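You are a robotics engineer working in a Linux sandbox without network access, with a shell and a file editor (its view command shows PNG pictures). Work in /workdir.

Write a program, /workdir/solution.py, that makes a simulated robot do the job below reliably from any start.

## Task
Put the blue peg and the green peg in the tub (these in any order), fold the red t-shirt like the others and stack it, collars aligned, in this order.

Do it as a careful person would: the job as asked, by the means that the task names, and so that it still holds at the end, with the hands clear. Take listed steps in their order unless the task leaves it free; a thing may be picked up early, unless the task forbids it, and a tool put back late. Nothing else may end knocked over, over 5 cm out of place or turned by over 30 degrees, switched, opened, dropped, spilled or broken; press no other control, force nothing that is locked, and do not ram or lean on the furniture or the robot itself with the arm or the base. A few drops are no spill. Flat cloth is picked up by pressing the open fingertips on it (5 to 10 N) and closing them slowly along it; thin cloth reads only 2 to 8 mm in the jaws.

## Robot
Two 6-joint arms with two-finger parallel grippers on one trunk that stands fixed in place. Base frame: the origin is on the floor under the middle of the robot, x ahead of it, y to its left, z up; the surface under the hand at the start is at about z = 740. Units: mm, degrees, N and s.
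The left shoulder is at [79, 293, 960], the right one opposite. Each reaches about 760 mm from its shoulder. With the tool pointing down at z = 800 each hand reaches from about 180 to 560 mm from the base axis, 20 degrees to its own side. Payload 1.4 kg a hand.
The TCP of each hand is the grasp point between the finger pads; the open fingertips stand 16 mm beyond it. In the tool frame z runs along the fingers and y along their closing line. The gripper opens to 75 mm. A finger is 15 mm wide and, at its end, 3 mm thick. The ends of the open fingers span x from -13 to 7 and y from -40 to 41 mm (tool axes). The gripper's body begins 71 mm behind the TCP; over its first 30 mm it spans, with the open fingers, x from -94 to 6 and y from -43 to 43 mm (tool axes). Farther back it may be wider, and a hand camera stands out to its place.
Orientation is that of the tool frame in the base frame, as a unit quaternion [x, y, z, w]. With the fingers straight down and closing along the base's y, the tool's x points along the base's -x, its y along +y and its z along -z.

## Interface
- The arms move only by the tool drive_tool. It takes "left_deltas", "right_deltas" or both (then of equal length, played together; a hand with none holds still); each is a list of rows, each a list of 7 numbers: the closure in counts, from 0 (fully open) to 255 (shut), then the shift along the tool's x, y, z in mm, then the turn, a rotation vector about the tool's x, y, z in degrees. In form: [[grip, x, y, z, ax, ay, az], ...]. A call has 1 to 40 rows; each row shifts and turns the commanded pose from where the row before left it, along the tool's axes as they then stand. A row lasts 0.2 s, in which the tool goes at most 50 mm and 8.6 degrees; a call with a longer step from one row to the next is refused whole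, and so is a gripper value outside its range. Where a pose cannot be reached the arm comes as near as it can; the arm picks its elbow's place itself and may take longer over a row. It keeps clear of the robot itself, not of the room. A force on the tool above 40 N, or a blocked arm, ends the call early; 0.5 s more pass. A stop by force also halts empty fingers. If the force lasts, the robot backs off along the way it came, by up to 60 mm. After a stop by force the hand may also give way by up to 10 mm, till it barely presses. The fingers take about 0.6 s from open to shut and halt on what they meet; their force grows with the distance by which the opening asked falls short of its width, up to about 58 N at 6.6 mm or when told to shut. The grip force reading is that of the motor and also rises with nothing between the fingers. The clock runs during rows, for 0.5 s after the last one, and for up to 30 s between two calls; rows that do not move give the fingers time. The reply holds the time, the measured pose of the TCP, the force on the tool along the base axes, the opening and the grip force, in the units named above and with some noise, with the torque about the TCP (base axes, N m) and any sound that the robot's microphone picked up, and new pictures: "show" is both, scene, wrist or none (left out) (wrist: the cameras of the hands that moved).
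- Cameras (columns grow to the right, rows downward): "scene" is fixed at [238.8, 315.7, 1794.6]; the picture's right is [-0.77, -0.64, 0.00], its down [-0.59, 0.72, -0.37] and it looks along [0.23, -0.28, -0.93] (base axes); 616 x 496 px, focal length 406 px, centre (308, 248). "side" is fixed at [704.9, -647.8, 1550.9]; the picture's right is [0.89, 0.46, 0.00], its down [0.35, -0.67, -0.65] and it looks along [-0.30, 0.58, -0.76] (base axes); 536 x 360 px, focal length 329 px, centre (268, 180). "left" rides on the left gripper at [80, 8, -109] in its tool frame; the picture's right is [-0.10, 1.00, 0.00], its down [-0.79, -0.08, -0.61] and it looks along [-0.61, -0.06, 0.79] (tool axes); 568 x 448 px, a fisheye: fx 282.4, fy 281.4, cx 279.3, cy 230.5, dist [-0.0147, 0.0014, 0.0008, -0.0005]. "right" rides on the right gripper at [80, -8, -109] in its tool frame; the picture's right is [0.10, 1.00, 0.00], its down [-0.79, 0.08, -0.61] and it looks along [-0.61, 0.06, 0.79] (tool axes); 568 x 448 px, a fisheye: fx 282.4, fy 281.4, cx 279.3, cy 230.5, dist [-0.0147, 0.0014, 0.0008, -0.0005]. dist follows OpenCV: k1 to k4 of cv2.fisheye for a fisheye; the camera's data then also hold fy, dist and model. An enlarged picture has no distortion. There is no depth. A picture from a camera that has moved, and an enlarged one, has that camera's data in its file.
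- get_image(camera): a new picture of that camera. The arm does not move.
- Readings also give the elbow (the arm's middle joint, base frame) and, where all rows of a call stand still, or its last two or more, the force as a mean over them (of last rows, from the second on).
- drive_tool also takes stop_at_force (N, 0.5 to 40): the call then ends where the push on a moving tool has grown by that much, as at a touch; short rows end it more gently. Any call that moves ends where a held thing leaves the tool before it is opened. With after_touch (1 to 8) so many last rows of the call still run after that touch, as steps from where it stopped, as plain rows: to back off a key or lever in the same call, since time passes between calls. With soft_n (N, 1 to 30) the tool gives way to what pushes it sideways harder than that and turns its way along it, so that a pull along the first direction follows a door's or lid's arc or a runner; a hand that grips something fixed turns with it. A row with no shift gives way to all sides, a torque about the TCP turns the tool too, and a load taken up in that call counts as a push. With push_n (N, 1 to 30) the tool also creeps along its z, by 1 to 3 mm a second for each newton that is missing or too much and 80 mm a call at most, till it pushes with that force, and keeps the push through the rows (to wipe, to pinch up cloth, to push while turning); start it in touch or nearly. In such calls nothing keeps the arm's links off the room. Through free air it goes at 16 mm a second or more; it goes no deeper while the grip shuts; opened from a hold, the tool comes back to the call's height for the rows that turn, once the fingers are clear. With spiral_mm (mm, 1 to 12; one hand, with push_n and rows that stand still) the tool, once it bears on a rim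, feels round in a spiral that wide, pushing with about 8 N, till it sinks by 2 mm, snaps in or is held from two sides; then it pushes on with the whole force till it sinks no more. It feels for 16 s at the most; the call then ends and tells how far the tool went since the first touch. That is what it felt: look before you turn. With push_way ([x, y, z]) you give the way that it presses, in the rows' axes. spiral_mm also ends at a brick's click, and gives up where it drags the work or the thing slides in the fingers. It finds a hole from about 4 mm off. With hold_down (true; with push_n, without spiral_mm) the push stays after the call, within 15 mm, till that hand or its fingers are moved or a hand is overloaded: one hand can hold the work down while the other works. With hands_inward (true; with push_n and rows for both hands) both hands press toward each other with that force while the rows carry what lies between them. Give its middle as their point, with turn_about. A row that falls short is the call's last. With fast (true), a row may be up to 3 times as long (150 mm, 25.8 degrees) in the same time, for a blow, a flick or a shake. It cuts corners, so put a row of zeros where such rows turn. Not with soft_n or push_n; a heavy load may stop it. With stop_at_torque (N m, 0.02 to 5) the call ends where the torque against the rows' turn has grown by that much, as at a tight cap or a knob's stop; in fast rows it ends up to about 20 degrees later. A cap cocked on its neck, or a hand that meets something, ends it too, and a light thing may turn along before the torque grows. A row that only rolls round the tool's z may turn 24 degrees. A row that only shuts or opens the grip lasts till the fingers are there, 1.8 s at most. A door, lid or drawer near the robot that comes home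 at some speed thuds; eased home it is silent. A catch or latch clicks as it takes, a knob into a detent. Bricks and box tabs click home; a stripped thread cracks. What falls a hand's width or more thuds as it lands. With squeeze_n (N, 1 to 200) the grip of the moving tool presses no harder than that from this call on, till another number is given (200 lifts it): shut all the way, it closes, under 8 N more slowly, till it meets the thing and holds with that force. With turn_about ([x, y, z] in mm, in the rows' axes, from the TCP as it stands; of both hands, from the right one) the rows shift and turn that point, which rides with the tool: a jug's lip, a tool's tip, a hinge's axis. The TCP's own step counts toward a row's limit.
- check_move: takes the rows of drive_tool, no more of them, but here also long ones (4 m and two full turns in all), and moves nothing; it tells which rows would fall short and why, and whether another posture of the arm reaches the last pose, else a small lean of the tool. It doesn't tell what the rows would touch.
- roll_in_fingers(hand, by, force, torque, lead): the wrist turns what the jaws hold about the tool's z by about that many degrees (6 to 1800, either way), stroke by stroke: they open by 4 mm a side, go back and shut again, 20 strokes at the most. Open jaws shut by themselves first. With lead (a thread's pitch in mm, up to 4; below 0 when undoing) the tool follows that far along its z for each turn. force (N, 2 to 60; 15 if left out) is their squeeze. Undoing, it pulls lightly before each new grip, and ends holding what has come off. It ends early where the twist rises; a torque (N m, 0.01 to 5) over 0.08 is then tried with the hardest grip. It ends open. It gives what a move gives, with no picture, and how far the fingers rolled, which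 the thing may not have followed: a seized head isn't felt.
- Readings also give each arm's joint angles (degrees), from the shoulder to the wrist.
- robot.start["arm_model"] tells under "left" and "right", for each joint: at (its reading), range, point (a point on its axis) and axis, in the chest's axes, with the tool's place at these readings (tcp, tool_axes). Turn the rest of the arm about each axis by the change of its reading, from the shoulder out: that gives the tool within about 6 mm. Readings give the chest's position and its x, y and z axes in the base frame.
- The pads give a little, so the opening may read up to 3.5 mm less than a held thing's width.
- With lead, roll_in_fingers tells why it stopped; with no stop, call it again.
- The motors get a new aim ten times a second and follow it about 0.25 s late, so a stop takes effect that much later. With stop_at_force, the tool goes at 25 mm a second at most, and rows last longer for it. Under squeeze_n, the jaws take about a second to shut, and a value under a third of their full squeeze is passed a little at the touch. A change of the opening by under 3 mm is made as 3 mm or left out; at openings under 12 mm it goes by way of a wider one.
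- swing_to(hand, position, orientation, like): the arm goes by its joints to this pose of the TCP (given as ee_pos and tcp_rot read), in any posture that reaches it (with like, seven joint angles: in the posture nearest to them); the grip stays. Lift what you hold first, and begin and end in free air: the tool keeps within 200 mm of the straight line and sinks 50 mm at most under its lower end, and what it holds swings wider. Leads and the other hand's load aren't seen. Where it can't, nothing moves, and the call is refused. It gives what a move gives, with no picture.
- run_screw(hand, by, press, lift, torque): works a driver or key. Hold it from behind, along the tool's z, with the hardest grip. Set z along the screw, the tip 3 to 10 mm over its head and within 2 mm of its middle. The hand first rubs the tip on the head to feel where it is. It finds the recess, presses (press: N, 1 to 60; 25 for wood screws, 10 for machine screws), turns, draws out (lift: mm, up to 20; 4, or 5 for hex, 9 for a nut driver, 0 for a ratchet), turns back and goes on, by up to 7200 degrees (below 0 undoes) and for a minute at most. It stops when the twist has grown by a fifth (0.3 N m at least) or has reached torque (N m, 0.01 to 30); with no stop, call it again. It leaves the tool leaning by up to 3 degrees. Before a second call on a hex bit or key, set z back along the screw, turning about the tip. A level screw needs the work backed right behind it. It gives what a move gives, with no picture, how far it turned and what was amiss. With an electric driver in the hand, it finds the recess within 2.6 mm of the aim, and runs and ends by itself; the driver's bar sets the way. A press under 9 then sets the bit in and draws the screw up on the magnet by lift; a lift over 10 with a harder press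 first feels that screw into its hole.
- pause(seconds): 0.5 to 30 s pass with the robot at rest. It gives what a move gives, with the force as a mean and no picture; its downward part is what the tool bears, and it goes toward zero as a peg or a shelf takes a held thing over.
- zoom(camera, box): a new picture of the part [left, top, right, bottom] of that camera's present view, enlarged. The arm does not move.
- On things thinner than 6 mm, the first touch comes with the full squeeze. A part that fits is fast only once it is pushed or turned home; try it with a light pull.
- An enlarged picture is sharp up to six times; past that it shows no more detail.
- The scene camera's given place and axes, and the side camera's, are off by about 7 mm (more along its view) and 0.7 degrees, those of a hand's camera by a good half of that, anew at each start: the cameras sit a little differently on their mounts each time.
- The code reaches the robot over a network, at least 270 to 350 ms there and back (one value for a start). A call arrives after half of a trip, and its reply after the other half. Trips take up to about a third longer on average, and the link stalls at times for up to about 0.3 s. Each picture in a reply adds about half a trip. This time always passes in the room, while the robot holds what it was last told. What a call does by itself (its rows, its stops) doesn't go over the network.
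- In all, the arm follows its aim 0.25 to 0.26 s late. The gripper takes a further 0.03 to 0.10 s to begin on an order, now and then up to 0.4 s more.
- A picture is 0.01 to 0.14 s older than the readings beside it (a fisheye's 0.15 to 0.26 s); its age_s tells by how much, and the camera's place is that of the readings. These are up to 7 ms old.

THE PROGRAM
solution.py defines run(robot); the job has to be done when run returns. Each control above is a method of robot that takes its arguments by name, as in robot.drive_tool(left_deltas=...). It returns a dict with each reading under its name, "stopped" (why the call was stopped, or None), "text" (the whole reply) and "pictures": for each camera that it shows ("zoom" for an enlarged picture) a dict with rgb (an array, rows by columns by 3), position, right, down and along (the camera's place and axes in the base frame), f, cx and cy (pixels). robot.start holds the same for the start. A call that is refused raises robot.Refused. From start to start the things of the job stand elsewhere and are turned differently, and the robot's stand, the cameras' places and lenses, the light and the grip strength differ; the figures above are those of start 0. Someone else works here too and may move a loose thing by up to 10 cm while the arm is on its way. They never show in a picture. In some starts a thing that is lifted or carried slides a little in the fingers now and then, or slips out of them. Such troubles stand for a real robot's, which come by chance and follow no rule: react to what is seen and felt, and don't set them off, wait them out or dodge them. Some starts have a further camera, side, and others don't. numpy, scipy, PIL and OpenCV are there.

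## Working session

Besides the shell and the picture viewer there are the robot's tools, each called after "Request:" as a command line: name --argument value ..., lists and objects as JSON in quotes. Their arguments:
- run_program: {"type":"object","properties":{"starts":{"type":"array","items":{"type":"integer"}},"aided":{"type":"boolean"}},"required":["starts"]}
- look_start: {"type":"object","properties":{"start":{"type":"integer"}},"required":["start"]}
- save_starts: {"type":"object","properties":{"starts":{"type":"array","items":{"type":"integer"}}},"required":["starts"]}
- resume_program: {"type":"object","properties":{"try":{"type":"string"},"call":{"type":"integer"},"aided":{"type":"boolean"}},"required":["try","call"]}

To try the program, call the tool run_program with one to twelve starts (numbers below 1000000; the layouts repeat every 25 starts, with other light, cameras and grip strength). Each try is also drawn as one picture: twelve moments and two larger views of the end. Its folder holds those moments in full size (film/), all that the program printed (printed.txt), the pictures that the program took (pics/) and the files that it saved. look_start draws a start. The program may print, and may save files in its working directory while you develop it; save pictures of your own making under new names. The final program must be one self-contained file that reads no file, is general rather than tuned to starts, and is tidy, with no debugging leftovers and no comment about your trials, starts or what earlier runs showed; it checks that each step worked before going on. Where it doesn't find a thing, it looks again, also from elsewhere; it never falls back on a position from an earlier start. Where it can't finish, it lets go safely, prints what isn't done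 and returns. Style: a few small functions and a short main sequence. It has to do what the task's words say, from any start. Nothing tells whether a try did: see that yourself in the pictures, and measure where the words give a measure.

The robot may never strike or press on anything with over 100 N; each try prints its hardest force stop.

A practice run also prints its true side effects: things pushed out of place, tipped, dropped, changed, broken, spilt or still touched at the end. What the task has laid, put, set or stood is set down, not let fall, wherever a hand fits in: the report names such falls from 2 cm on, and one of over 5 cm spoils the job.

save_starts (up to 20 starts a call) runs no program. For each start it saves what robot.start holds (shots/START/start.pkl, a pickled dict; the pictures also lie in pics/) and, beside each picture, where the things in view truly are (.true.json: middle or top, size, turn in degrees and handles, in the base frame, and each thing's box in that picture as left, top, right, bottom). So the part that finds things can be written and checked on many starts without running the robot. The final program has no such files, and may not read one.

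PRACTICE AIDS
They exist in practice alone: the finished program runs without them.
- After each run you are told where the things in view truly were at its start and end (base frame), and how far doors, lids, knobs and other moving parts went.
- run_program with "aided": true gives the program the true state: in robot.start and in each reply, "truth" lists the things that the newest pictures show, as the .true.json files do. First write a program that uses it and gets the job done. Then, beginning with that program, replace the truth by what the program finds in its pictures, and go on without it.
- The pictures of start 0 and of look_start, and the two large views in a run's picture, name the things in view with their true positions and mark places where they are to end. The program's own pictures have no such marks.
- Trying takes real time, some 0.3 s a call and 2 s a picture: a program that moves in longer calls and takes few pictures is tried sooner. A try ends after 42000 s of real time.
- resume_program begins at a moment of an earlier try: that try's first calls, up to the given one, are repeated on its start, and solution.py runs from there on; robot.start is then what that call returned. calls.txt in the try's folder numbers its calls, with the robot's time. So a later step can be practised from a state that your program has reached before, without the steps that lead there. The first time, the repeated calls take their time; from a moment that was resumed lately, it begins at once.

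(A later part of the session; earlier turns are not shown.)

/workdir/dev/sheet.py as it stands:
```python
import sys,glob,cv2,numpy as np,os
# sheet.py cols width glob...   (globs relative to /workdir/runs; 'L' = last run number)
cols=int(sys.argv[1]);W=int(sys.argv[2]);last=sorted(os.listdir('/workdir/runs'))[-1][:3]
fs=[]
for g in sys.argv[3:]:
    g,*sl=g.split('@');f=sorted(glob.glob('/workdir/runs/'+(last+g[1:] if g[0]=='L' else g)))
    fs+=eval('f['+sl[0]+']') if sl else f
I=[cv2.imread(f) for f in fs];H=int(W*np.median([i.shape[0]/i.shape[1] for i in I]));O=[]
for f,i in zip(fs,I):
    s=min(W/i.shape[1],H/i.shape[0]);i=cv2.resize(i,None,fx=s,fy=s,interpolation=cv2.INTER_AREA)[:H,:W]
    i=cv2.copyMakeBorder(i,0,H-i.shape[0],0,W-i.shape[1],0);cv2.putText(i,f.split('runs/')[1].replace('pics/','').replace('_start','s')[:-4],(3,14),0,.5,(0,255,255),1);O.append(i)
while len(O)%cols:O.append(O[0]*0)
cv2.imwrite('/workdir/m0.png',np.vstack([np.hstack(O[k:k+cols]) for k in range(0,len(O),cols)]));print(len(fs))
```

Request:
run_program --starts '[0,1,2,3,4,5,6,7,8,9,10,11]'

```text
start 0: the program ran to its end; ended at 234 s after 101 calls; force stops 0; side effects: none; picture: runs/019_start0/film.png
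truly, at the start (base frame, mm): blue peg middle [430.0, 394.0, 747.0], turned -41.0 degrees; peg tub top [601.0, -387.0, 744.0], turned -83.0 degrees; green peg middle [560.0, 404.0, 747.0], turned -52.0 degrees; red t-shirt middle [444.0, 15.0, 742.0], its own corners (two of the hem, then the upper outer ends) [[677.0, 179.0, 742.0], [674.0, -154.0, 742.0], [326.0, -236.0, 743.0], [332.0, 269.0, 743.0]], the middle of its top edge [241.0, 17.0, 742.0], 100% lying open; folded yellow t-shirt middle [339.0, -402.0, 771.0], turned -86.0 degrees; folded blue t-shirt middle [352.0, -407.0, 750.0], turned -89.0 degrees; tub middle [601.0, -387.0, 765.0], turned -83.0 degrees
truly, at the end (base frame, mm): blue peg middle [430.0, 394.0, 747.0], turned -41.0 degrees; peg tub top [601.0, -387.0, 744.0], turned -83.0 degrees; green peg middle [560.0, 404.0, 747.0], turned -52.0 degrees; red t-shirt middle [318.0, -399.0, 799.0], its own corners (two of the hem, then the upper outer ends) [[393.0, -401.0, 792.0], [377.0, -486.0, 807.0], [326.0, -334.0, 810.0], [326.0, -329.0, 782.0]], the middle of its top edge [408.0, -382.0, 783.0], 24% lying open; white test lead middle [312.0, -664.0, 743.0]; folded yellow t-shirt middle [338.0, -401.0, 771.0], turned -87.0 degrees; red test lead middle [312.0, -766.0, 743.0]; folded blue t-shirt middle [351.0, -406.0, 750.0], turned -89.0 degrees; white test plug middle [430.0, -640.0, 746.0], turned -90.0 degrees; white test plug middle [430.0, -688.0, 746.0], turned -90.0 degrees; red test plug middle [430.0, -742.0, 746.0], turned -90.0 degrees; red test plug middle [430.0, -790.0, 746.0], turned -90.0 degrees

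start 1: the program ran to its end; ended at 252 s after 110 calls; force stops 0; side effects: none; picture: runs/019_start1/film.png
truly, at the start (base frame, mm): blue peg middle [649.0, 306.0, 747.0], turned 142.0 degrees; peg tub top [574.0, -357.0, 744.0], turned -56.0 degrees; green peg middle [241.0, 252.0, 747.0], turned -48.0 degrees; red t-shirt middle [401.0, -35.0, 742.0], its own corners (two of the hem, then the upper outer ends) [[621.0, 146.0, 742.0], [643.0, -186.0, 742.0], [303.0, -295.0, 743.0], [269.0, 209.0, 743.0]], the middle of its top edge [199.0, -49.0, 742.0], 100% lying open; black key stem middle [320.0, 745.0, 764.0], turned -90.0 degrees; brass contact rail middle [385.0, 727.0, 755.0], turned -90.0 degrees; black key stem middle [320.0, 780.0, 764.0], turned -90.0 degrees; folded yellow t-shirt middle [276.0, -421.0, 771.0], turned -91.0 degrees; black key stem middle [320.0, 815.0, 764.0], turned -90.0 degrees; folded blue t-shirt middle [287.0, -430.0, 750.0], turned -93.0 degrees
truly, at the end (base frame, mm): blue peg middle [649.0, 306.0, 747.0], turned 142.0 degrees; peg tub top [574.0, -357.0, 744.0], turned -56.0 degrees; green peg middle [241.0, 252.0, 747.0], turned -48.0 degrees; red t-shirt middle [266.0, -424.0, 798.0], its own corners (two of the hem, then the upper outer ends) [[357.0, -405.0, 794.0], [338.0, -421.0, 791.0], [286.0, -512.0, 787.0], [257.0, -444.0, 788.0]], the middle of its top edge [364.0, -425.0, 784.0], 23% lying open; white test lead middle [262.0, -714.0, 743.0]; folded yellow t-shirt middle [276.0, -419.0, 771.0], turned -91.0 degrees; black key stem middle [320.0, 745.0, 764.0], turned -90.0 degrees; folded blue t-shirt middle [286.0, -429.0, 750.0], turned -93.0 degrees; black key stem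 middle [320.0, 780.0, 764.0], turned -90.0 degrees; red test lead middle [262.0, -816.0, 743.0]; brass contact rail middle [385.0, 727.0, 755.0], turned -90.0 degrees; white test plug middle [380.0, -690.0, 746.0], turned -90.0 degrees; white test plug middle [380.0, -738.0, 746.0], turned -90.0 degrees; red test plug middle [380.0, -792.0, 746.0], turned -90.0 degrees; red test plug middle [380.0, -840.0, 746.0], turned -90.0 degrees

start 2: the program ran to its end; ended at 184 s after 78 calls; force stops 0; side effects: none; picture: runs/019_start2/film.png
truly, at the start (base frame, mm): blue peg middle [598.0, 302.0, 747.0], turned 85.0 degrees; peg tub top [533.0, -441.0, 744.0], turned -75.0 degrees; green peg middle [237.0, 354.0, 747.0], turned -130.0 degrees; red t-shirt middle [393.0, -10.0, 742.0], its own corners (two of the hem, then the upper outer ends) [[602.0, 184.0, 742.0], [643.0, -146.0, 742.0], [310.0, -274.0, 743.0], [248.0, 226.0, 743.0]], the middle of its top edge [192.0, -35.0, 742.0], 100% lying open; folded yellow t-shirt middle [298.0, -392.0, 771.0], turned -87.0 degrees; folded blue t-shirt middle [310.0, -398.0, 750.0], turned -89.0 degrees; black key stem middle [320.0, 795.0, 764.0], turned -90.0 degrees; brass contact rail middle [385.0, 777.0, 755.0], turned -90.0 degrees; black key stem middle [320.0, 830.0, 764.0], turned -90.0 degrees; black key stem middle [320.0, 865.0, 764.0], turned -90.0 degrees; tub middle [533.0, -441.0, 765.0], turned -75.0 degrees
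truly, at the end (base frame, mm): blue peg middle [598.0, 302.0, 747.0], turned 85.0 degrees; peg tub top [533.0, -441.0, 744.0], turned -75.0 degrees; green peg middle [237.0, 354.0, 747.0], turned -130.0 degrees; red t-shirt middle [429.0, -18.0, 749.0], its own corners (two of the hem, then the upper outer ends) [[632.0, 25.0, 760.0], [634.0, 13.0, 752.0], [364.0, -34.0, 755.0], [366.0, -58.0, 779.0]], the middle of its top edge [231.0, -39.0, 742.0], 51% lying open; folded yellow t-shirt middle [298.0, -392.0, 771.0], turned -87.0 degrees; folded blue t-shirt middle [310.0, -398.0, 750.0], turned -89.0 degrees; tub middle [533.0, -441.0, 765.0], turned -75.0 degrees

start 3: the program ran to its end; ended at 259 s after 110 calls; force stops 0; side effects: none; picture: runs/019_start3/film.png
truly, at the start (base frame, mm): blue peg middle [470.0, 269.0, 747.0], turned -137.0 degrees; peg tub top [647.0, -342.0, 744.0], turned -73.0 degrees; green peg middle [444.0, 348.0, 747.0], turned 159.0 degrees; red t-shirt middle [440.0, -22.0, 742.0], its own corners (two of the hem, then the upper outer ends) [[661.0, 158.0, 742.0], [681.0, -174.0, 742.0], [341.0, -281.0, 743.0], [309.0, 222.0, 743.0]], the middle of its top edge [238.0, -35.0, 742.0], 100% lying open; black key stem middle [370.0, 795.0, 764.0], turned -90.0 degrees; brass contact rail middle [435.0, 777.0, 755.0], turned -90.0 degrees; folded yellow t-shirt middle [355.0, -392.0, 771.0], turned -70.0 degrees; black key stem middle [370.0, 830.0, 764.0], turned -90.0 degrees; folded blue t-shirt middle [368.0, -393.0, 750.0], turned -73.0 degrees
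truly, at the end (base frame, mm): blue peg middle [470.0, 269.0, 747.0], turned -137.0 degrees; peg tub top [647.0, -342.0, 744.0], turned -73.0 degrees; green peg middle [444.0, 348.0, 747.0], turned 159.0 degrees; red t-shirt middle [336.0, -406.0, 798.0], its own corners (two of the hem, then the upper outer ends) [[420.0, -349.0, 787.0], [438.0, -393.0, 786.0], [330.0, -400.0, 786.0], [348.0, -441.0, 801.0]], the middle of its top edge [434.0, -384.0, 788.0], 24% lying open; white test lead middle [312.0, -664.0, 743.0]; red test lead middle [312.0, -766.0, 743.0]; black key stem middle [370.0, 795.0, 764.0], turned -90.0 degrees; folded yellow t-shirt middle [355.0, -392.0, 771.0], turned -70.0 degrees; black key stem middle [370.0, 830.0, 764.0], turned -90.0 degrees; folded blue t-shirt middle [368.0, -393.0, 750.0], turned -73.0 degrees; white test plug middle [430.0, -640.0, 746.0], turned -90.0 degrees; white test plug middle [430.0, -688.0, 746.0], turned -90.0 degrees; brass contact rail middle [435.0, 777.0, 755.0], turned -90.0 degrees; red test plug middle [430.0, -742.0, 746.0], turned -90.0 degrees; red test plug middle [430.0, -790.0, 746.0], turned -90.0 degrees

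start 4: the program ran to its end; ended at 252 s after 110 calls; force stops 0; side effects: none; picture: runs/019_start4/film.png
truly, at the start (base frame, mm): blue peg middle [359.0, 389.0, 747.0], turned 166.0 degrees; peg tub top [543.0, -225.0, 744.0], turned -98.0 degrees; green peg middle [628.0, 434.0, 747.0], turned 84.0 degrees; red t-shirt middle [408.0, 96.0, 742.0], its own corners (two of the hem, then the upper outer ends) [[624.0, 283.0, 742.0], [653.0, -49.0, 742.0], [316.0, -165.0, 743.0], [271.0, 338.0, 743.0]], the middle of its top edge [206.0, 78.0, 742.0], 100% lying open; black key stem middle [320.0, 895.0, 764.0], turned -90.0 degrees; brass contact rail middle [385.0, 877.0, 755.0], turned -90.0 degrees; black key stem middle [320.0, 930.0, 764.0], turned -90.0 degrees; folded yellow t-shirt middle [289.0, -352.0, 771.0], turned -80.0 degrees; tub middle [543.0, -225.0, 765.0], turned -98.0 degrees; black key stem middle [320.0, 965.0, 764.0], turned -90.0 degrees; folded blue t-shirt middle [302.0, -351.0, 750.0], turned -83.0 degrees; black key stem middle [320.0, 1000.0, 764.0], turned -90.0 degrees
truly, at the end (base frame, mm): blue peg middle [359.0, 389.0, 747.0], turned 166.0 degrees; peg tub top [543.0, -225.0, 744.0], turned -98.0 degrees; green peg middle [628.0, 434.0, 747.0], turned 84.0 degrees; red t-shirt middle [270.0, -359.0, 800.0], its own corners (two of the hem, then the upper outer ends) [[345.0, -346.0, 792.0], [328.0, -341.0, 790.0], [278.0, -305.0, 811.0], [253.0, -280.0, 800.0]], the middle of its top edge [372.0, -344.0, 783.0], 22% lying open; white test lead middle [262.0, -564.0, 743.0]; red test lead middle [262.0, -666.0, 743.0]; white test plug middle [380.0, -588.0, 746.0], turned -90.0 degrees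; white test plug middle [380.0, -540.0, 746.0], turned -90.0 degrees; red test plug middle [380.0, -642.0, 746.0], turned -90.0 degrees; folded yellow t-shirt middle [289.0, -351.0, 771.0], turned -81.0 degrees; red test plug middle [380.0, -690.0, 746.0], turned -90.0 degrees; folded blue t-shirt middle [302.0, -351.0, 750.0], turned -84.0 degrees; brown test plug middle [381.0, -744.0, 746.0], turned -90.0 degrees

start 5: the program ran to its end; ended at 256 s after 110 calls; force stops 0; side effects: none; picture: runs/019_start5/film.png
truly, at the start (base frame, mm): blue peg middle [537.0, 463.0, 747.0], turned 66.0 degrees; peg tub top [570.0, -248.0, 744.0], turned -79.0 degrees; green peg middle [317.0, 401.0, 747.0], turned 105.0 degrees; red t-shirt middle [399.0, 103.0, 742.0], its own corners (two of the hem, then the upper outer ends) [[618.0, 285.0, 742.0], [641.0, -47.0, 742.0], [302.0, -157.0, 743.0], [267.0, 346.0, 743.0]], the middle of its top edge [197.0, 88.0, 742.0], 100% lying open; folded yellow t-shirt middle [272.0, -333.0, 771.0], turned -92.0 degrees; folded blue t-shirt middle [282.0, -344.0, 750.0], turned -95.0 degrees; tub middle [570.0, -248.0, 765.0], turned -79.0 degrees
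truly, at the end (base frame, mm): blue peg middle [537.0, 463.0, 747.0], turned 66.0 degrees; peg tub top [570.0, -248.0, 744.0], turned -79.0 degrees; green peg middle [317.0, 401.0, 747.0], turned 105.0 degrees; red t-shirt middle [257.0, -330.0, 800.0], its own corners (two of the hem, then the upper outer ends) [[339.0, -295.0, 789.0], [265.0, -411.0, 793.0], [255.0, -423.0, 779.0], [225.0, -274.0, 795.0]], the middle of its top edge [348.0, -328.0, 783.0], 24% lying open; white test lead middle [262.0, -564.0, 743.0]; red test lead middle [262.0, -666.0, 743.0]; white test plug middle [380.0, -588.0, 746.0], turned -90.0 degrees; white test plug middle [380.0, -540.0, 746.0], turned -90.0 degrees; red test plug middle [380.0, -642.0, 746.0], turned -90.0 degrees; folded yellow t-shirt middle [272.0, -333.0, 771.0], turned -92.0 degrees; red test plug middle [380.0, -690.0, 746.0], turned -90.0 degrees; folded blue t-shirt middle [282.0, -344.0, 750.0], turned -95.0 degrees; brown test plug middle [381.0, -744.0, 746.0], turned -90.0 degrees; brass contact rail middle [385.0, 877.0, 755.0], turned -90.0 degrees

start 6: the program ran to its end; ended at 245 s after 110 calls; force stops 0; side effects: none; picture: runs/019_start6/film.png
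truly, at the start (base frame, mm): blue peg middle [425.0, 323.0, 747.0], turned -173.0 degrees; peg tub top [632.0, -323.0, 744.0], turned -61.0 degrees; green peg middle [512.0, 251.0, 747.0], turned 17.0 degrees; red t-shirt middle [476.0, 21.0, 742.0], its own corners (two of the hem, then the upper outer ends) [[703.0, 193.0, 742.0], [711.0, -140.0, 742.0], [367.0, -234.0, 743.0], [355.0, 270.0, 743.0]], the middle of its top edge [273.0, 16.0, 742.0], 100% lying open; black key stem middle [370.0, 795.0, 764.0], turned -90.0 degrees; brass contact rail middle [435.0, 777.0, 755.0], turned -90.0 degrees; black key stem middle [370.0, 830.0, 764.0], turned -90.0 degrees
truly, at the end (base frame, mm): blue peg middle [425.0, 323.0, 747.0], turned -173.0 degrees; peg tub top [632.0, -323.0, 744.0], turned -61.0 degrees; green peg middle [512.0, 251.0, 747.0], turned 17.0 degrees; red t-shirt middle [333.0, -446.0, 799.0], its own corners (two of the hem, then the upper outer ends) [[417.0, -450.0, 790.0], [386.0, -530.0, 793.0], [340.0, -436.0, 804.0], [328.0, -402.0, 806.0]], the middle of its top edge [438.0, -456.0, 783.0], 24% lying open; white test lead middle [312.0, -664.0, 743.0]; folded yellow t-shirt middle [347.0, -464.0, 771.0], turned -110.0 degrees; red test lead middle [312.0, -766.0, 743.0]; folded blue t-shirt middle [353.0, -472.0, 750.0], turned -113.0 degrees; black key stem middle [370.0, 795.0, 764.0], turned -90.0 degrees; white test plug middle [430.0, -640.0, 746.0], turned -90.0 degrees; white test plug middle [430.0, -688.0, 746.0], turned -90.0 degrees; red test plug middle [430.0, -742.0, 746.0], turned -90.0 degrees; brass contact rail middle [435.0, 777.0, 755.0], turned -90.0 degrees; red test plug middle [430.0, -790.0, 746.0],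 turned -90.0 degrees

start 7: the program ran to its end; ended at 259 s after 110 calls; force stops 0; side effects: none; picture: runs/019_start7/film.png
truly, at the start (base frame, mm): blue peg middle [377.0, 379.0, 747.0], turned -91.0 degrees; peg tub top [577.0, -380.0, 744.0], turned -115.0 degrees; green peg middle [468.0, 396.0, 747.0], turned 31.0 degrees; red t-shirt middle [400.0, 54.0, 742.0], its own corners (two of the hem, then the upper outer ends) [[624.0, 231.0, 742.0], [639.0, -102.0, 742.0], [297.0, -204.0, 743.0], [274.0, 301.0, 743.0]], the middle of its top edge [197.0, 45.0, 742.0], 100% lying open; folded yellow t-shirt middle [319.0, -392.0, 771.0], turned -90.0 degrees; folded blue t-shirt middle [330.0, -400.0, 750.0], turned -92.0 degrees; black key stem middle [320.0, 845.0, 764.0], turned -90.0 degrees; brass contact rail middle [385.0, 827.0, 755.0], turned -90.0 degrees; black key stem middle [320.0, 880.0, 764.0], turned -90.0 degrees
truly, at the end (base frame, mm): blue peg middle [377.0, 379.0, 747.0], turned -91.0 degrees; peg tub top [577.0, -380.0, 744.0], turned -115.0 degrees; green peg middle [468.0, 396.0, 747.0], turned 31.0 degrees; red t-shirt middle [297.0, -386.0, 801.0], its own corners (two of the hem, then the upper outer ends) [[360.0, -363.0, 790.0], [350.0, -481.0, 797.0], [313.0, -377.0, 795.0], [327.0, -312.0, 806.0]], the middle of its top edge [366.0, -381.0, 789.0], 22% lying open; white test lead middle [262.0, -614.0, 743.0]; red test lead middle [262.0, -716.0, 743.0]; folded yellow t-shirt middle [320.0, -392.0, 771.0], turned -90.0 degrees; white test plug middle [380.0, -590.0, 746.0], turned -90.0 degrees; white test plug middle [380.0, -638.0, 746.0], turned -90.0 degrees; folded blue t-shirt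 middle [330.0, -400.0, 750.0], turned -92.0 degrees; red test plug middle [380.0, -692.0, 746.0], turned -90.0 degrees; black key stem middle [320.0, 845.0, 764.0], turned -90.0 degrees; red test plug middle [380.0, -740.0, 746.0], turned -90.0 degrees; brass contact rail middle [385.0, 827.0, 755.0], turned -90.0 degrees; brown test plug middle [381.0, -794.0, 746.0], turned -90.0 degrees

start 8: the program ran to its end; ended at 198 s after 89 calls; force stops 0; side effects: red tee is still touched; picture: runs/019_start8/film.png
truly, at the start (base frame, mm): blue peg middle [493.0, 428.0, 747.0], turned 6.0 degrees; peg tub top [552.0, -446.0, 744.0], turned -110.0 degrees; green peg middle [461.0, 305.0, 747.0], turned -68.0 degrees; red t-shirt middle [426.0, -4.0, 742.0], its own corners (two of the hem, then the upper outer ends) [[647.0, 176.0, 742.0], [667.0, -156.0, 742.0], [327.0, -263.0, 743.0], [296.0, 240.0, 743.0]], the middle of its top edge [223.0, -17.0, 742.0], 100% lying open; black key stem middle [320.0, 795.0, 764.0], turned -90.0 degrees; brass contact rail middle [385.0, 777.0, 755.0], turned -90.0 degrees; black key stem middle [320.0, 830.0, 764.0], turned -90.0 degrees; black key stem middle [320.0, 865.0, 764.0], turned -90.0 degrees; black key stem middle [320.0, 900.0, 764.0], turned -90.0 degrees; folded yellow t-shirt middle [291.0, -449.0, 771.0], turned -78.0 degrees; folded blue t-shirt middle [305.0, -448.0, 750.0], turned -80.0 degrees
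truly, at the end (base frame, mm): blue peg middle [493.0, 428.0, 747.0], turned 6.0 degrees; peg tub top [552.0, -446.0, 744.0], turned -110.0 degrees; green peg middle [461.0, 305.0, 747.0], turned -68.0 degrees; red t-shirt middle [388.0, 6.0, 755.0], its own corners (two of the hem, then the upper outer ends) [[475.0, 6.0, 749.0], [477.0, -17.0, 753.0], [400.0, 55.0, 757.0], [380.0, 95.0, 770.0]], the middle of its top edge [489.0, -4.0, 749.0], 22% lying open; folded yellow t-shirt middle [291.0, -449.0, 771.0], turned -78.0 degrees; folded blue t-shirt middle [305.0, -448.0, 750.0], turned -80.0 degrees; tub middle [552.0, -446.0, 765.0], turned -110.0 degrees

start 9: the program ran to its end; ended at 252 s after 110 calls; force stops 0; side effects: none; picture: runs/019_start9/film.png
truly, at the start (base frame, mm): blue peg middle [570.0, 273.0, 747.0], turned -163.0 degrees; peg tub top [615.0, -415.0, 744.0], turned -60.0 degrees; green peg middle [419.0, 371.0, 747.0], turned 84.0 degrees; red t-shirt middle [446.0, 11.0, 742.0], its own corners (two of the hem, then the upper outer ends) [[680.0, 174.0, 742.0], [675.0, -159.0, 742.0], [327.0, -239.0, 743.0], [335.0, 265.0, 743.0]], the middle of its top edge [243.0, 14.0, 742.0], 100% lying open; black key stem middle [370.0, 795.0, 764.0], turned -90.0 degrees; brass contact rail middle [435.0, 777.0, 755.0], turned -90.0 degrees; black key stem middle [370.0, 830.0, 764.0], turned -90.0 degrees; black key stem middle [370.0, 865.0, 764.0], turned -90.0 degrees; black key stem middle [370.0, 900.0, 764.0], turned -90.0 degrees; folded yellow t-shirt middle [311.0, -453.0, 771.0], turned -92.0 degrees
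truly, at the end (base frame, mm): blue peg middle [570.0, 273.0, 747.0], turned -163.0 degrees; peg tub top [615.0, -415.0, 744.0], turned -60.0 degrees; green peg middle [419.0, 371.0, 747.0], turned 84.0 degrees; red t-shirt middle [292.0, -451.0, 800.0], its own corners (two of the hem, then the upper outer ends) [[356.0, -443.0, 788.0], [366.0, -478.0, 783.0], [319.0, -403.0, 816.0], [285.0, -422.0, 797.0]], the middle of its top edge [382.0, -439.0, 783.0], 22% lying open; white test lead middle [312.0, -664.0, 743.0]; folded yellow t-shirt middle [311.0, -452.0, 771.0], turned -92.0 degrees; folded blue t-shirt middle [321.0, -462.0, 750.0], turned -94.0 degrees; red test lead middle [312.0, -766.0, 743.0]; black key stem middle [370.0, 795.0, 764.0], turned -90.0 degrees; black key stem middle [370.0, 830.0, 764.0], turned -90.0 degrees; white test plug middle [430.0, -640.0, 746.0], turned -90.0 degrees; white test plug middle [430.0, -688.0, 746.0], turned -90.0 degrees; black key stem middle [370.0, 865.0, 764.0], turned -90.0 degrees; brass contact rail middle [435.0, 777.0, 755.0], turned -90.0 degrees; red test plug middle [430.0, -742.0, 746.0], turned -90.0 degrees; black key stem middle [370.0, 900.0, 764.0], turned -90.0 degrees

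start 10: the program ran to its end; ended at 262 s after 118 calls; force stops 0; side effects: none; picture: runs/019_start10/film.png
truly, at the start (base frame, mm): blue peg middle [411.0, 264.0, 747.0], turned 144.0 degrees; peg tub top [611.0, -296.0, 744.0], turned -98.0 degrees; green peg middle [559.0, 330.0, 747.0], turned 132.0 degrees; red t-shirt middle [453.0, 11.0, 742.0], its own corners (two of the hem, then the upper outer ends) [[663.0, 204.0, 742.0], [702.0, -127.0, 742.0], [368.0, -253.0, 743.0], [309.0, 249.0, 743.0]], the middle of its top edge [252.0, -12.0, 742.0], 100% lying open; black key stem middle [370.0, 795.0, 764.0], turned -90.0 degrees; brass contact rail middle [435.0, 777.0, 755.0], turned -90.0 degrees; black key stem middle [370.0, 830.0, 764.0], turned -90.0 degrees; black key stem middle [370.0, 865.0, 764.0], turned -90.0 degrees; black key stem middle [370.0, 900.0, 764.0], turned -90.0 degrees; folded yellow t-shirt middle [342.0, -431.0, 771.0], turned -84.0 degrees; folded blue t-shirt middle [356.0, -434.0, 750.0], turned -86.0 degrees
truly, at the end (base frame, mm): blue peg middle [411.0, 264.0, 747.0], turned 144.0 degrees; peg tub top [611.0, -296.0, 744.0], turned -98.0 degrees; green peg middle [559.0, 330.0, 747.0], turned 132.0 degrees; red t-shirt middle [324.0, -432.0, 796.0], its own corners (two of the hem, then the upper outer ends) [[401.0, -405.0, 791.0], [418.0, -437.0, 792.0], [326.0, -394.0, 808.0], [344.0, -440.0, 786.0]], the middle of its top edge [424.0, -417.0, 785.0], 25% lying open; white test lead middle [312.0, -664.0, 743.0]; folded yellow t-shirt middle [341.0, -429.0, 771.0], turned -84.0 degrees; red test lead middle [312.0, -766.0, 743.0]; folded blue t-shirt middle [355.0, -432.0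, 750.0], turned -87.0 degrees; black key stem middle [370.0, 795.0, 764.0], turned -90.0 degrees; white test plug middle [430.0, -640.0, 746.0], turned -90.0 degrees; white test plug middle [430.0, -688.0, 746.0], turned -90.0 degrees; red test plug middle [430.0, -742.0, 746.0], turned -90.0 degrees; brass contact rail middle [435.0, 777.0, 755.0], turned -90.0 degrees; red test plug middle [430.0, -790.0, 746.0], turned -90.0 degrees

start 11: the program ran to its end; ended at 268 s after 119 calls; force stops 0; side effects: none; picture: runs/019_start11/film.png
truly, at the start (base frame, mm): blue peg middle [496.0, 265.0, 747.0], turned 33.0 degrees; peg tub top [700.0, -394.0, 744.0], turned -102.0 degrees; green peg middle [516.0, 401.0, 747.0], turned 175.0 degrees; red t-shirt middle [473.0, 36.0, 742.0], its own corners (two of the hem, then the upper outer ends) [[696.0, 214.0, 742.0], [713.0, -119.0, 742.0], [371.0, -222.0, 743.0], [345.0, 282.0, 743.0]], the middle of its top edge [270.0, 25.0, 742.0], 100% lying open; black key stem middle [370.0, 795.0, 764.0], turned -90.0 degrees; brass contact rail middle [435.0, 777.0, 755.0], turned -90.0 degrees; black key stem middle [370.0, 830.0, 764.0], turned -90.0 degrees; black key stem middle [370.0, 865.0, 764.0], turned -90.0 degrees; folded yellow t-shirt middle [327.0, -391.0, 771.0], turned -79.0 degrees; folded blue t-shirt middle [340.0, -390.0, 750.0], turned -82.0 degrees; black key stem middle [370.0, 900.0, 764.0], turned -90.0 degrees
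truly, at the end (base frame, mm): blue peg middle [496.0, 265.0, 747.0], turned 33.0 degrees; peg tub top [700.0, -394.0, 744.0], turned -102.0 degrees; green peg middle [516.0, 401.0, 747.0], turned 175.0 degrees; red t-shirt middle [308.0, -389.0, 799.0], its own corners (two of the hem, then the upper outer ends) [[391.0, -383.0, 790.0], [400.0, -414.0, 783.0], [311.0, -349.0, 808.0], [248.0, -305.0, 779.0]], the middle of its top edge [401.0, -364.0, 786.0], 23% lying open; white test lead middle [312.0, -664.0, 743.0]; red test lead middle [312.0, -766.0, 743.0]; folded yellow t-shirt middle [326.0, -390.0, 771.0], turned -79.0 degrees; folded blue t-shirt middle [339.0, -389.0, 750.0], turned -82.0 degrees; black key stem middle [370.0, 795.0, 764.0], turned -90.0 degrees; black key stem middle [370.0, 830.0, 764.0], turned -90.0 degrees; white test plug middle [430.0, -640.0, 746.0], turned -90.0 degrees; white test plug middle [430.0, -688.0, 746.0], turned -90.0 degrees; brass contact rail middle [435.0, 777.0, 755.0], turned -90.0 degrees; red test plug middle [430.0, -742.0, 746.0], turned -90.0 degrees; red test plug middle [430.0, -790.0, 746.0], turned -90.0 degrees
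```

```bash
cd /workdir/runs; cat > ../dev/sum.sh <<'E'
#!/bin/bash
cd /workdir/runs; L=$(ls | tail -1 | cut -c1-3); for d in $(ls -d ${1:-$L}_* | sort -t t -k3 -n); do echo "== ${d#*start} $(head -1 $d/log.txt | cut -c9- | tr -d "' {}")"; grep -E "TROUBLE|PEGFAIL|Trouble:|Error|PACKET|PLAN|RESULT|MISSED${2:+|$2}" $d/log.txt | sed 's/^\[[ 0-9]*\]//' | cut -c1-160; grep LOOK $d/log.txt | tail -1 | cut -c13-; done
E
chmod +x ../dev/sum.sh; ../dev/sum.sh; cd ../dev; python3 sheet.py 4 400 'L_start*/packet.png' && cp ../m0.png ../m1.png; python3 sheet.py 4 400 'L_start*/final.png'
```

```text
== 0 slack:0.28,cwipe:25,g:90,rear:20,ahead:20
 PACKET [400.   -3.7] 5.3 [220.3 192.9] fill 0.77 sides 85 -80
 PLAN 90 3 0 0
 RESULT [6.3 1.3] [-7.9  1. ] 2.2
 [230.5  12.8] -1.3 [80 85 85 84 85 84 81 79] [77 85 81 78 73 62 70 65]
== 1 sbite:42,swipe:55,slack:0.15,cbite:32,g:90
 PACKET [373.2 -44.8] 4.6 [215.5 194.2] fill 0.87 sides 96 -84
 PLAN 90 3 8 -20
 RESULT [ 0.1 -6.9] [-21.3  -8.2] 1.1
 [206.4 -43.4] 2.2 [79 81 80 83 82 78 76 76] [89 83 81 81 81 81 81 78]
== 2 sbite:30,swipe:45,share:0.5,slack:0.28,cbite:32,g:80
<run_path>.Trouble: a hand fell short of its way
 [214.2 -61.4] 12.0 [84 89 83 81 77 77 74 70] [80 94 94 97 97 94 89 88]
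== 3 slack:0.15,cwipe:25,g:80,ahead:20
 PACKET [391.1 -17.2] 2.0 [210.1 185.5] fill 0.93 sides 87 -92
 PLAN 80 3 0 -10
 RESULT [-3.1 -7.2] [-23.    2.8] -0.7
 [230.9 -23.4] 2.0 [77 84 82 83 82 81 78 77] [85 91 87 85 84 83 82 80]
== 4 sbite:42,swipe:55,slack:0.28,g:100,rear:20
 PACKET [374.5  98.9] 5.3 [216.8 174.5] fill 0.86 sides 85 -83
 PLAN 100 3 0 -20
 RESULT [-3.1 -4.9] [-21.6  -8.9] -4.9
 [207.3  78.9] 4.3 [93 88 82 81 82 83 82 80] [77 81 83 84 82 74 63 58]
== 5 sbite:30,swipe:45,share:0.5,slack:0.15,cbite:32,cwipe:25,g:90,sag:4
 PACKET [369.3  77.1] 9.1 [212.8 227.8] fill 0.8 sides 111 -97
 PLAN 90 3 0 -10
 RESULT [  1.7 -11. ] [-21.4  14.8] -4.7
 [209.5  85.7] 4.0 [ 84  94  88  86  94 101 104 105] [96 93 80 79 76 68 61 54]
== 6 sbite:30,swipe:45,share:0.5,slack:0.15,g:90
 PACKET [398.3   8.2] 5.1 [222.5 188.3] fill 0.88 sides 93 -91
 PLAN 90 3 16 30
 RESULT [0.1 5.9] [-11.8  19.6] 9.2
 [227.3  10.8] 1.0 [83 89 84 77 85 90 91 87] [72 81 82 82 83 80 80 83]
== 7 slack:0.28,cbite:32,g:90,sag:20
 PACKET [376.2  55.3] -3.1 [212.5 197.1] fill 0.87 sides 97 -81
 PLAN 90 3 0 0
 RESULT [-3.9  0.6] [-30.4   5.4] -1.1
<run_path>.Trouble: the red t-shirt does not lie square on the pile
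 [206.9  36.3] 4.2 [90 89 83 79 81 86 82 81] [67 78 83 84 85 84 98 91]
== 8 sbite:42,swipe:55,slack:0.15,cwipe:25,g:100,rear:20,sag:4
 PACKET [397.5   7.6] -3.7 [215.2 185.3] fill 0.87 sides 90 -92
 PLAN 100 3 8 -20
<run_path>.Trouble: the left hand cannot reach [393.  56. 825.]
 [218.2  -6.1] 0.7 [91 89 83 74 82 86 91 91] [70 77 80 81 80 76 72 71]
== 9 sbite:30,swipe:45,share:0.5,slack:0.28,cwipe:25,g:90,rear:20
 PACKET [389.6   8. ] -0.8 [205.6 183.3] fill 0.92 sides 88 -90
 PLAN 90 3 0 10
 RESULT [-3.9  2.4] [-26.8   5.3] 1.9
<run_path>.Trouble: the red t-shirt does not lie square on the pile
 [225.8   6.4] -0.3 [95 94 86 83 85 88 86 84] [81 84 85 87 86 83 80 78]
== 10 slack:0.15,cbite:32,g:80,rear:20,ahead:20,sag:20
 MISSED
 MISSED
 PACKET [393.2  15.1] 1.8 [212.9 193.4] fill 0.91 sides 96 -95
 PLAN 80 3 0 0
 RESULT [-3.3 -4.3] [-12.1   5.4] 2.0
 [227.8 -29.7] 8.3 [ 95 103  92  84  81  83  85  85] [67 78 83 85 86 85 85 83]
== 11 sbite:42,swipe:55,slack:0.28,cbite:32,cwipe:25,g:90,ahead:20
 PACKET [394.   30.1] -1.6 [213.8 203.1] fill 0.85 sides 94 -101
 PLAN 90 3 0 -10
 RESULT [8.7 7.3] [-15.2   9.7] -2.6
 [224.8  26.4] 1.2 [90 85 81 81 81 83 82 79] [77 82 83 82 81 78 77 74]
11
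10
```

View /workdir/m1.png

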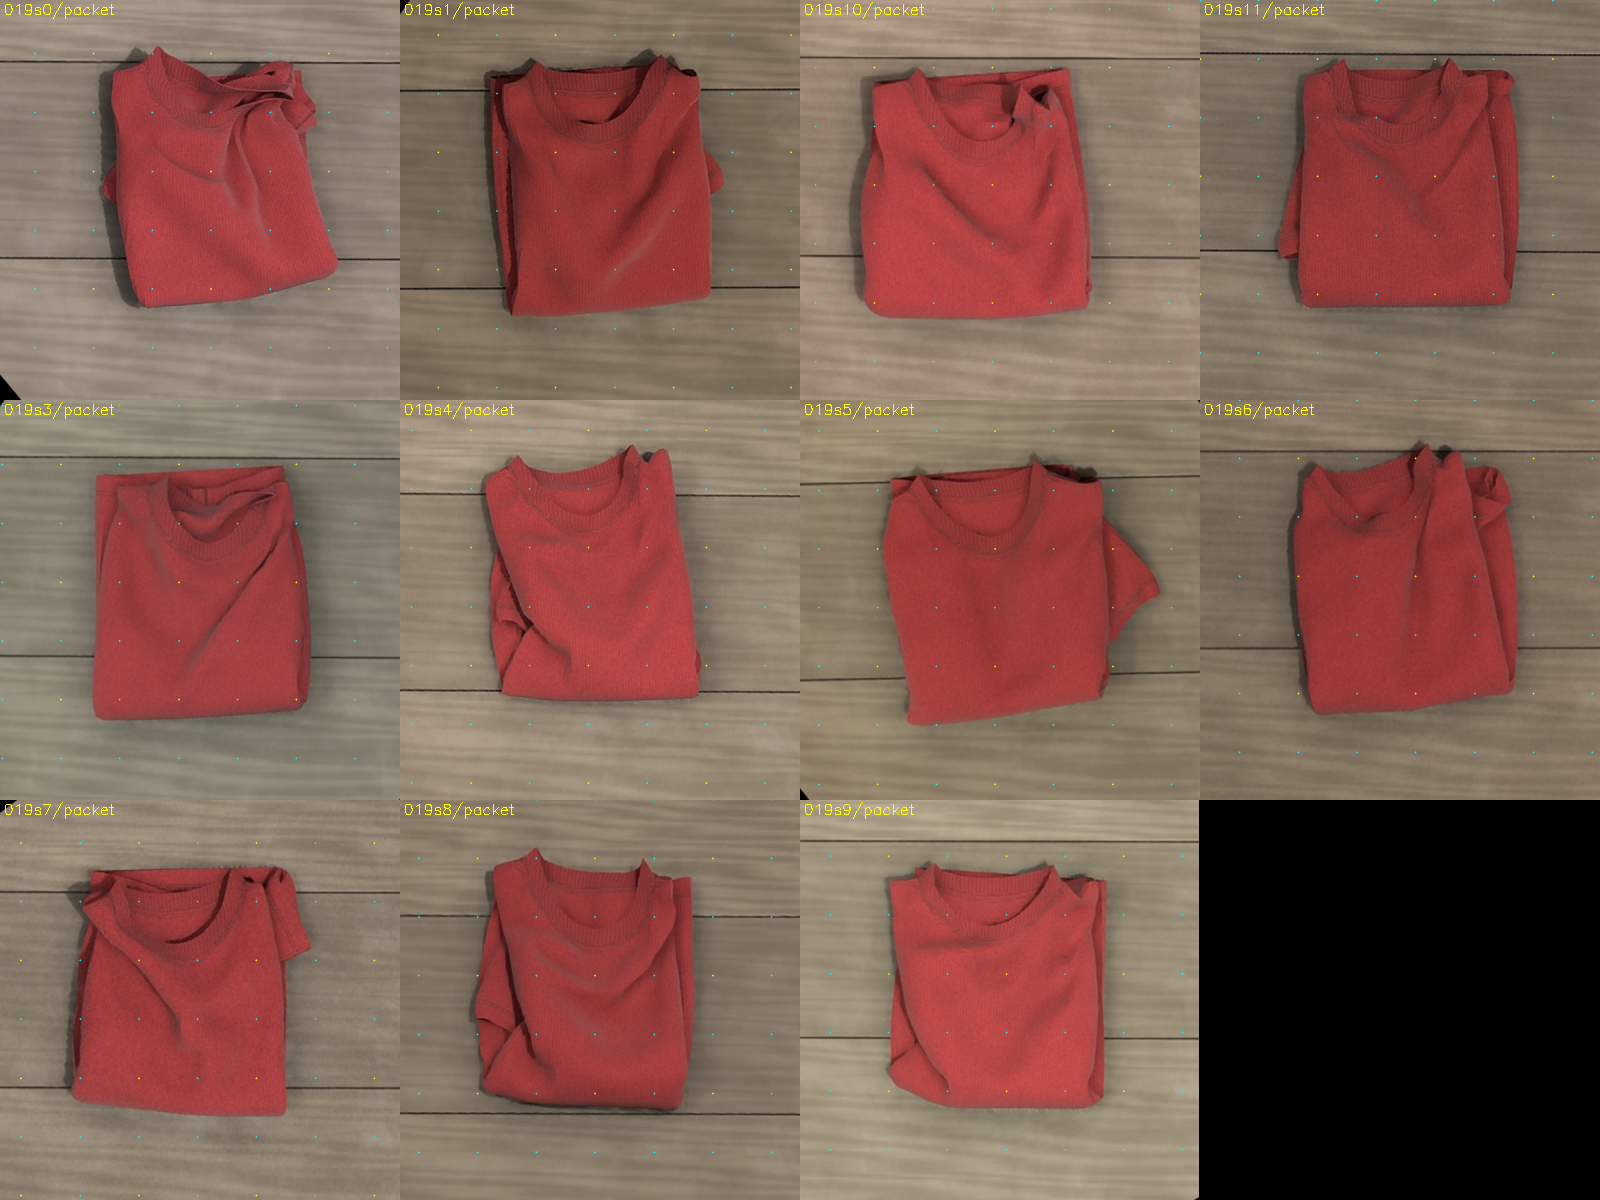

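View /workdir/m0.png

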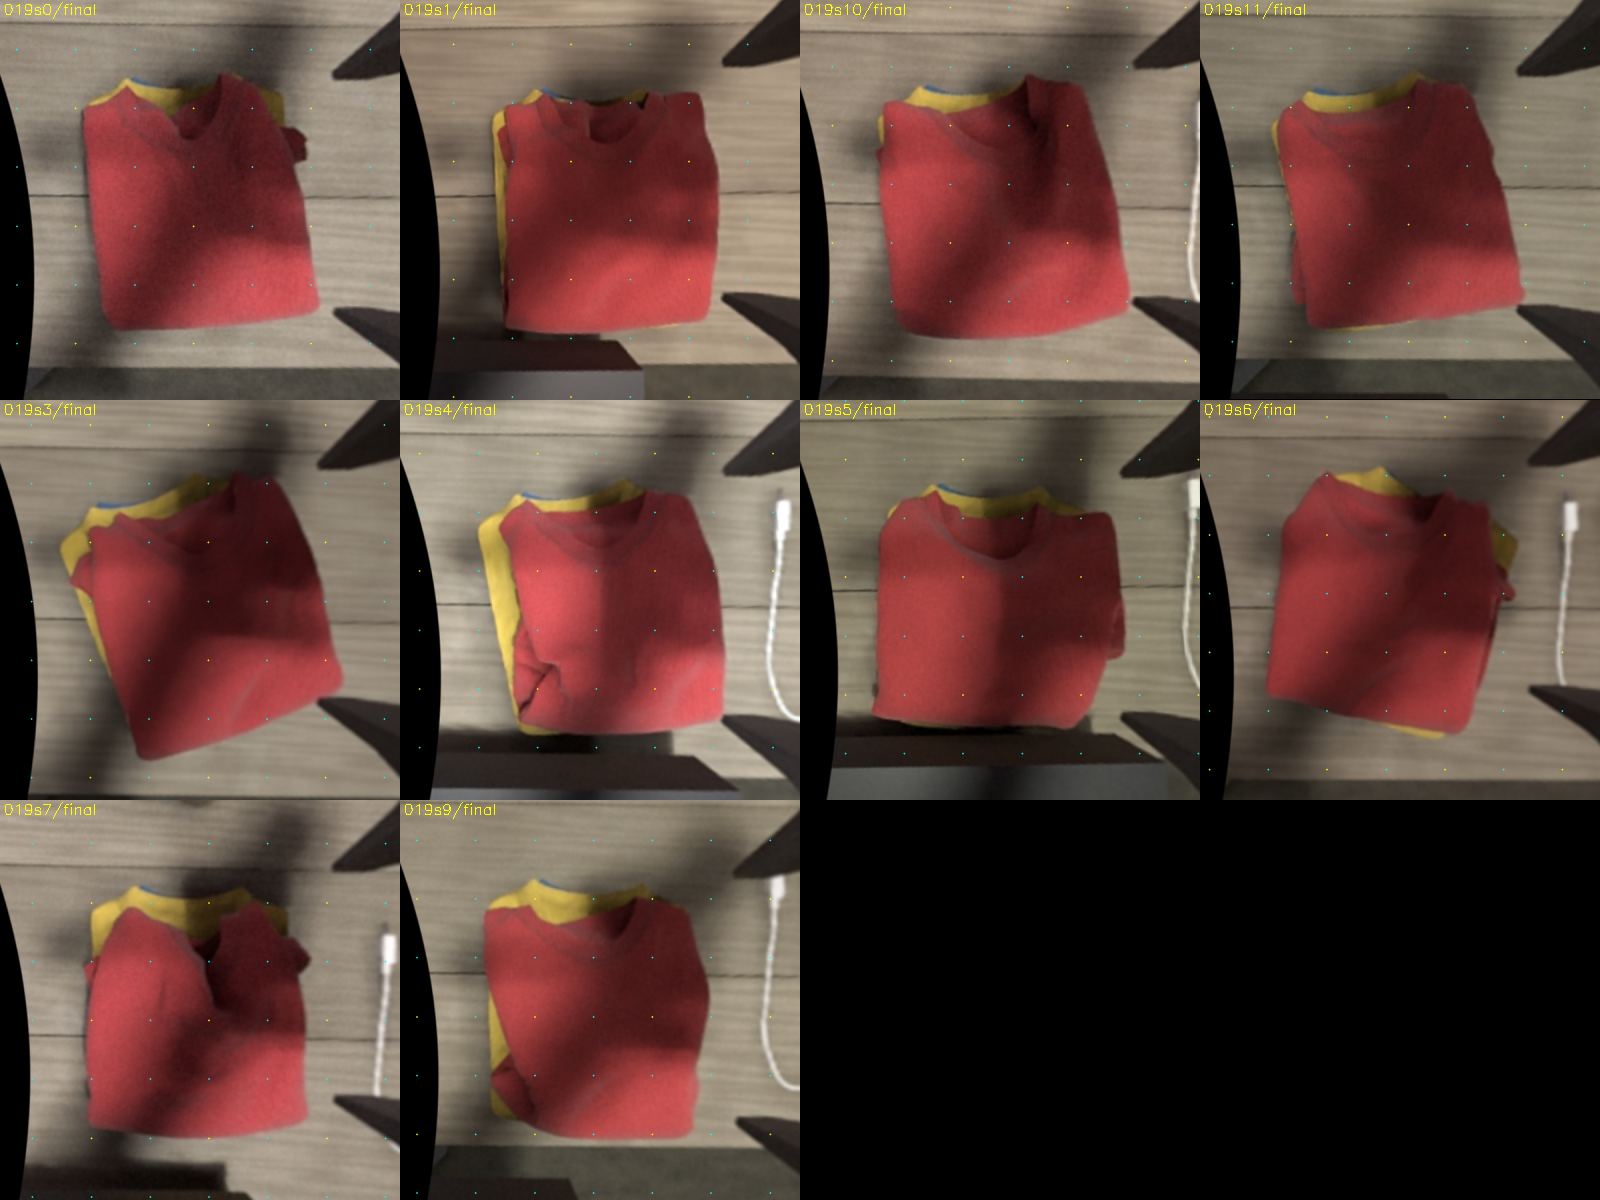

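```bash
ls /workdir/runs | tail -3
```

```text
019_start7
019_start8
019_start9
```

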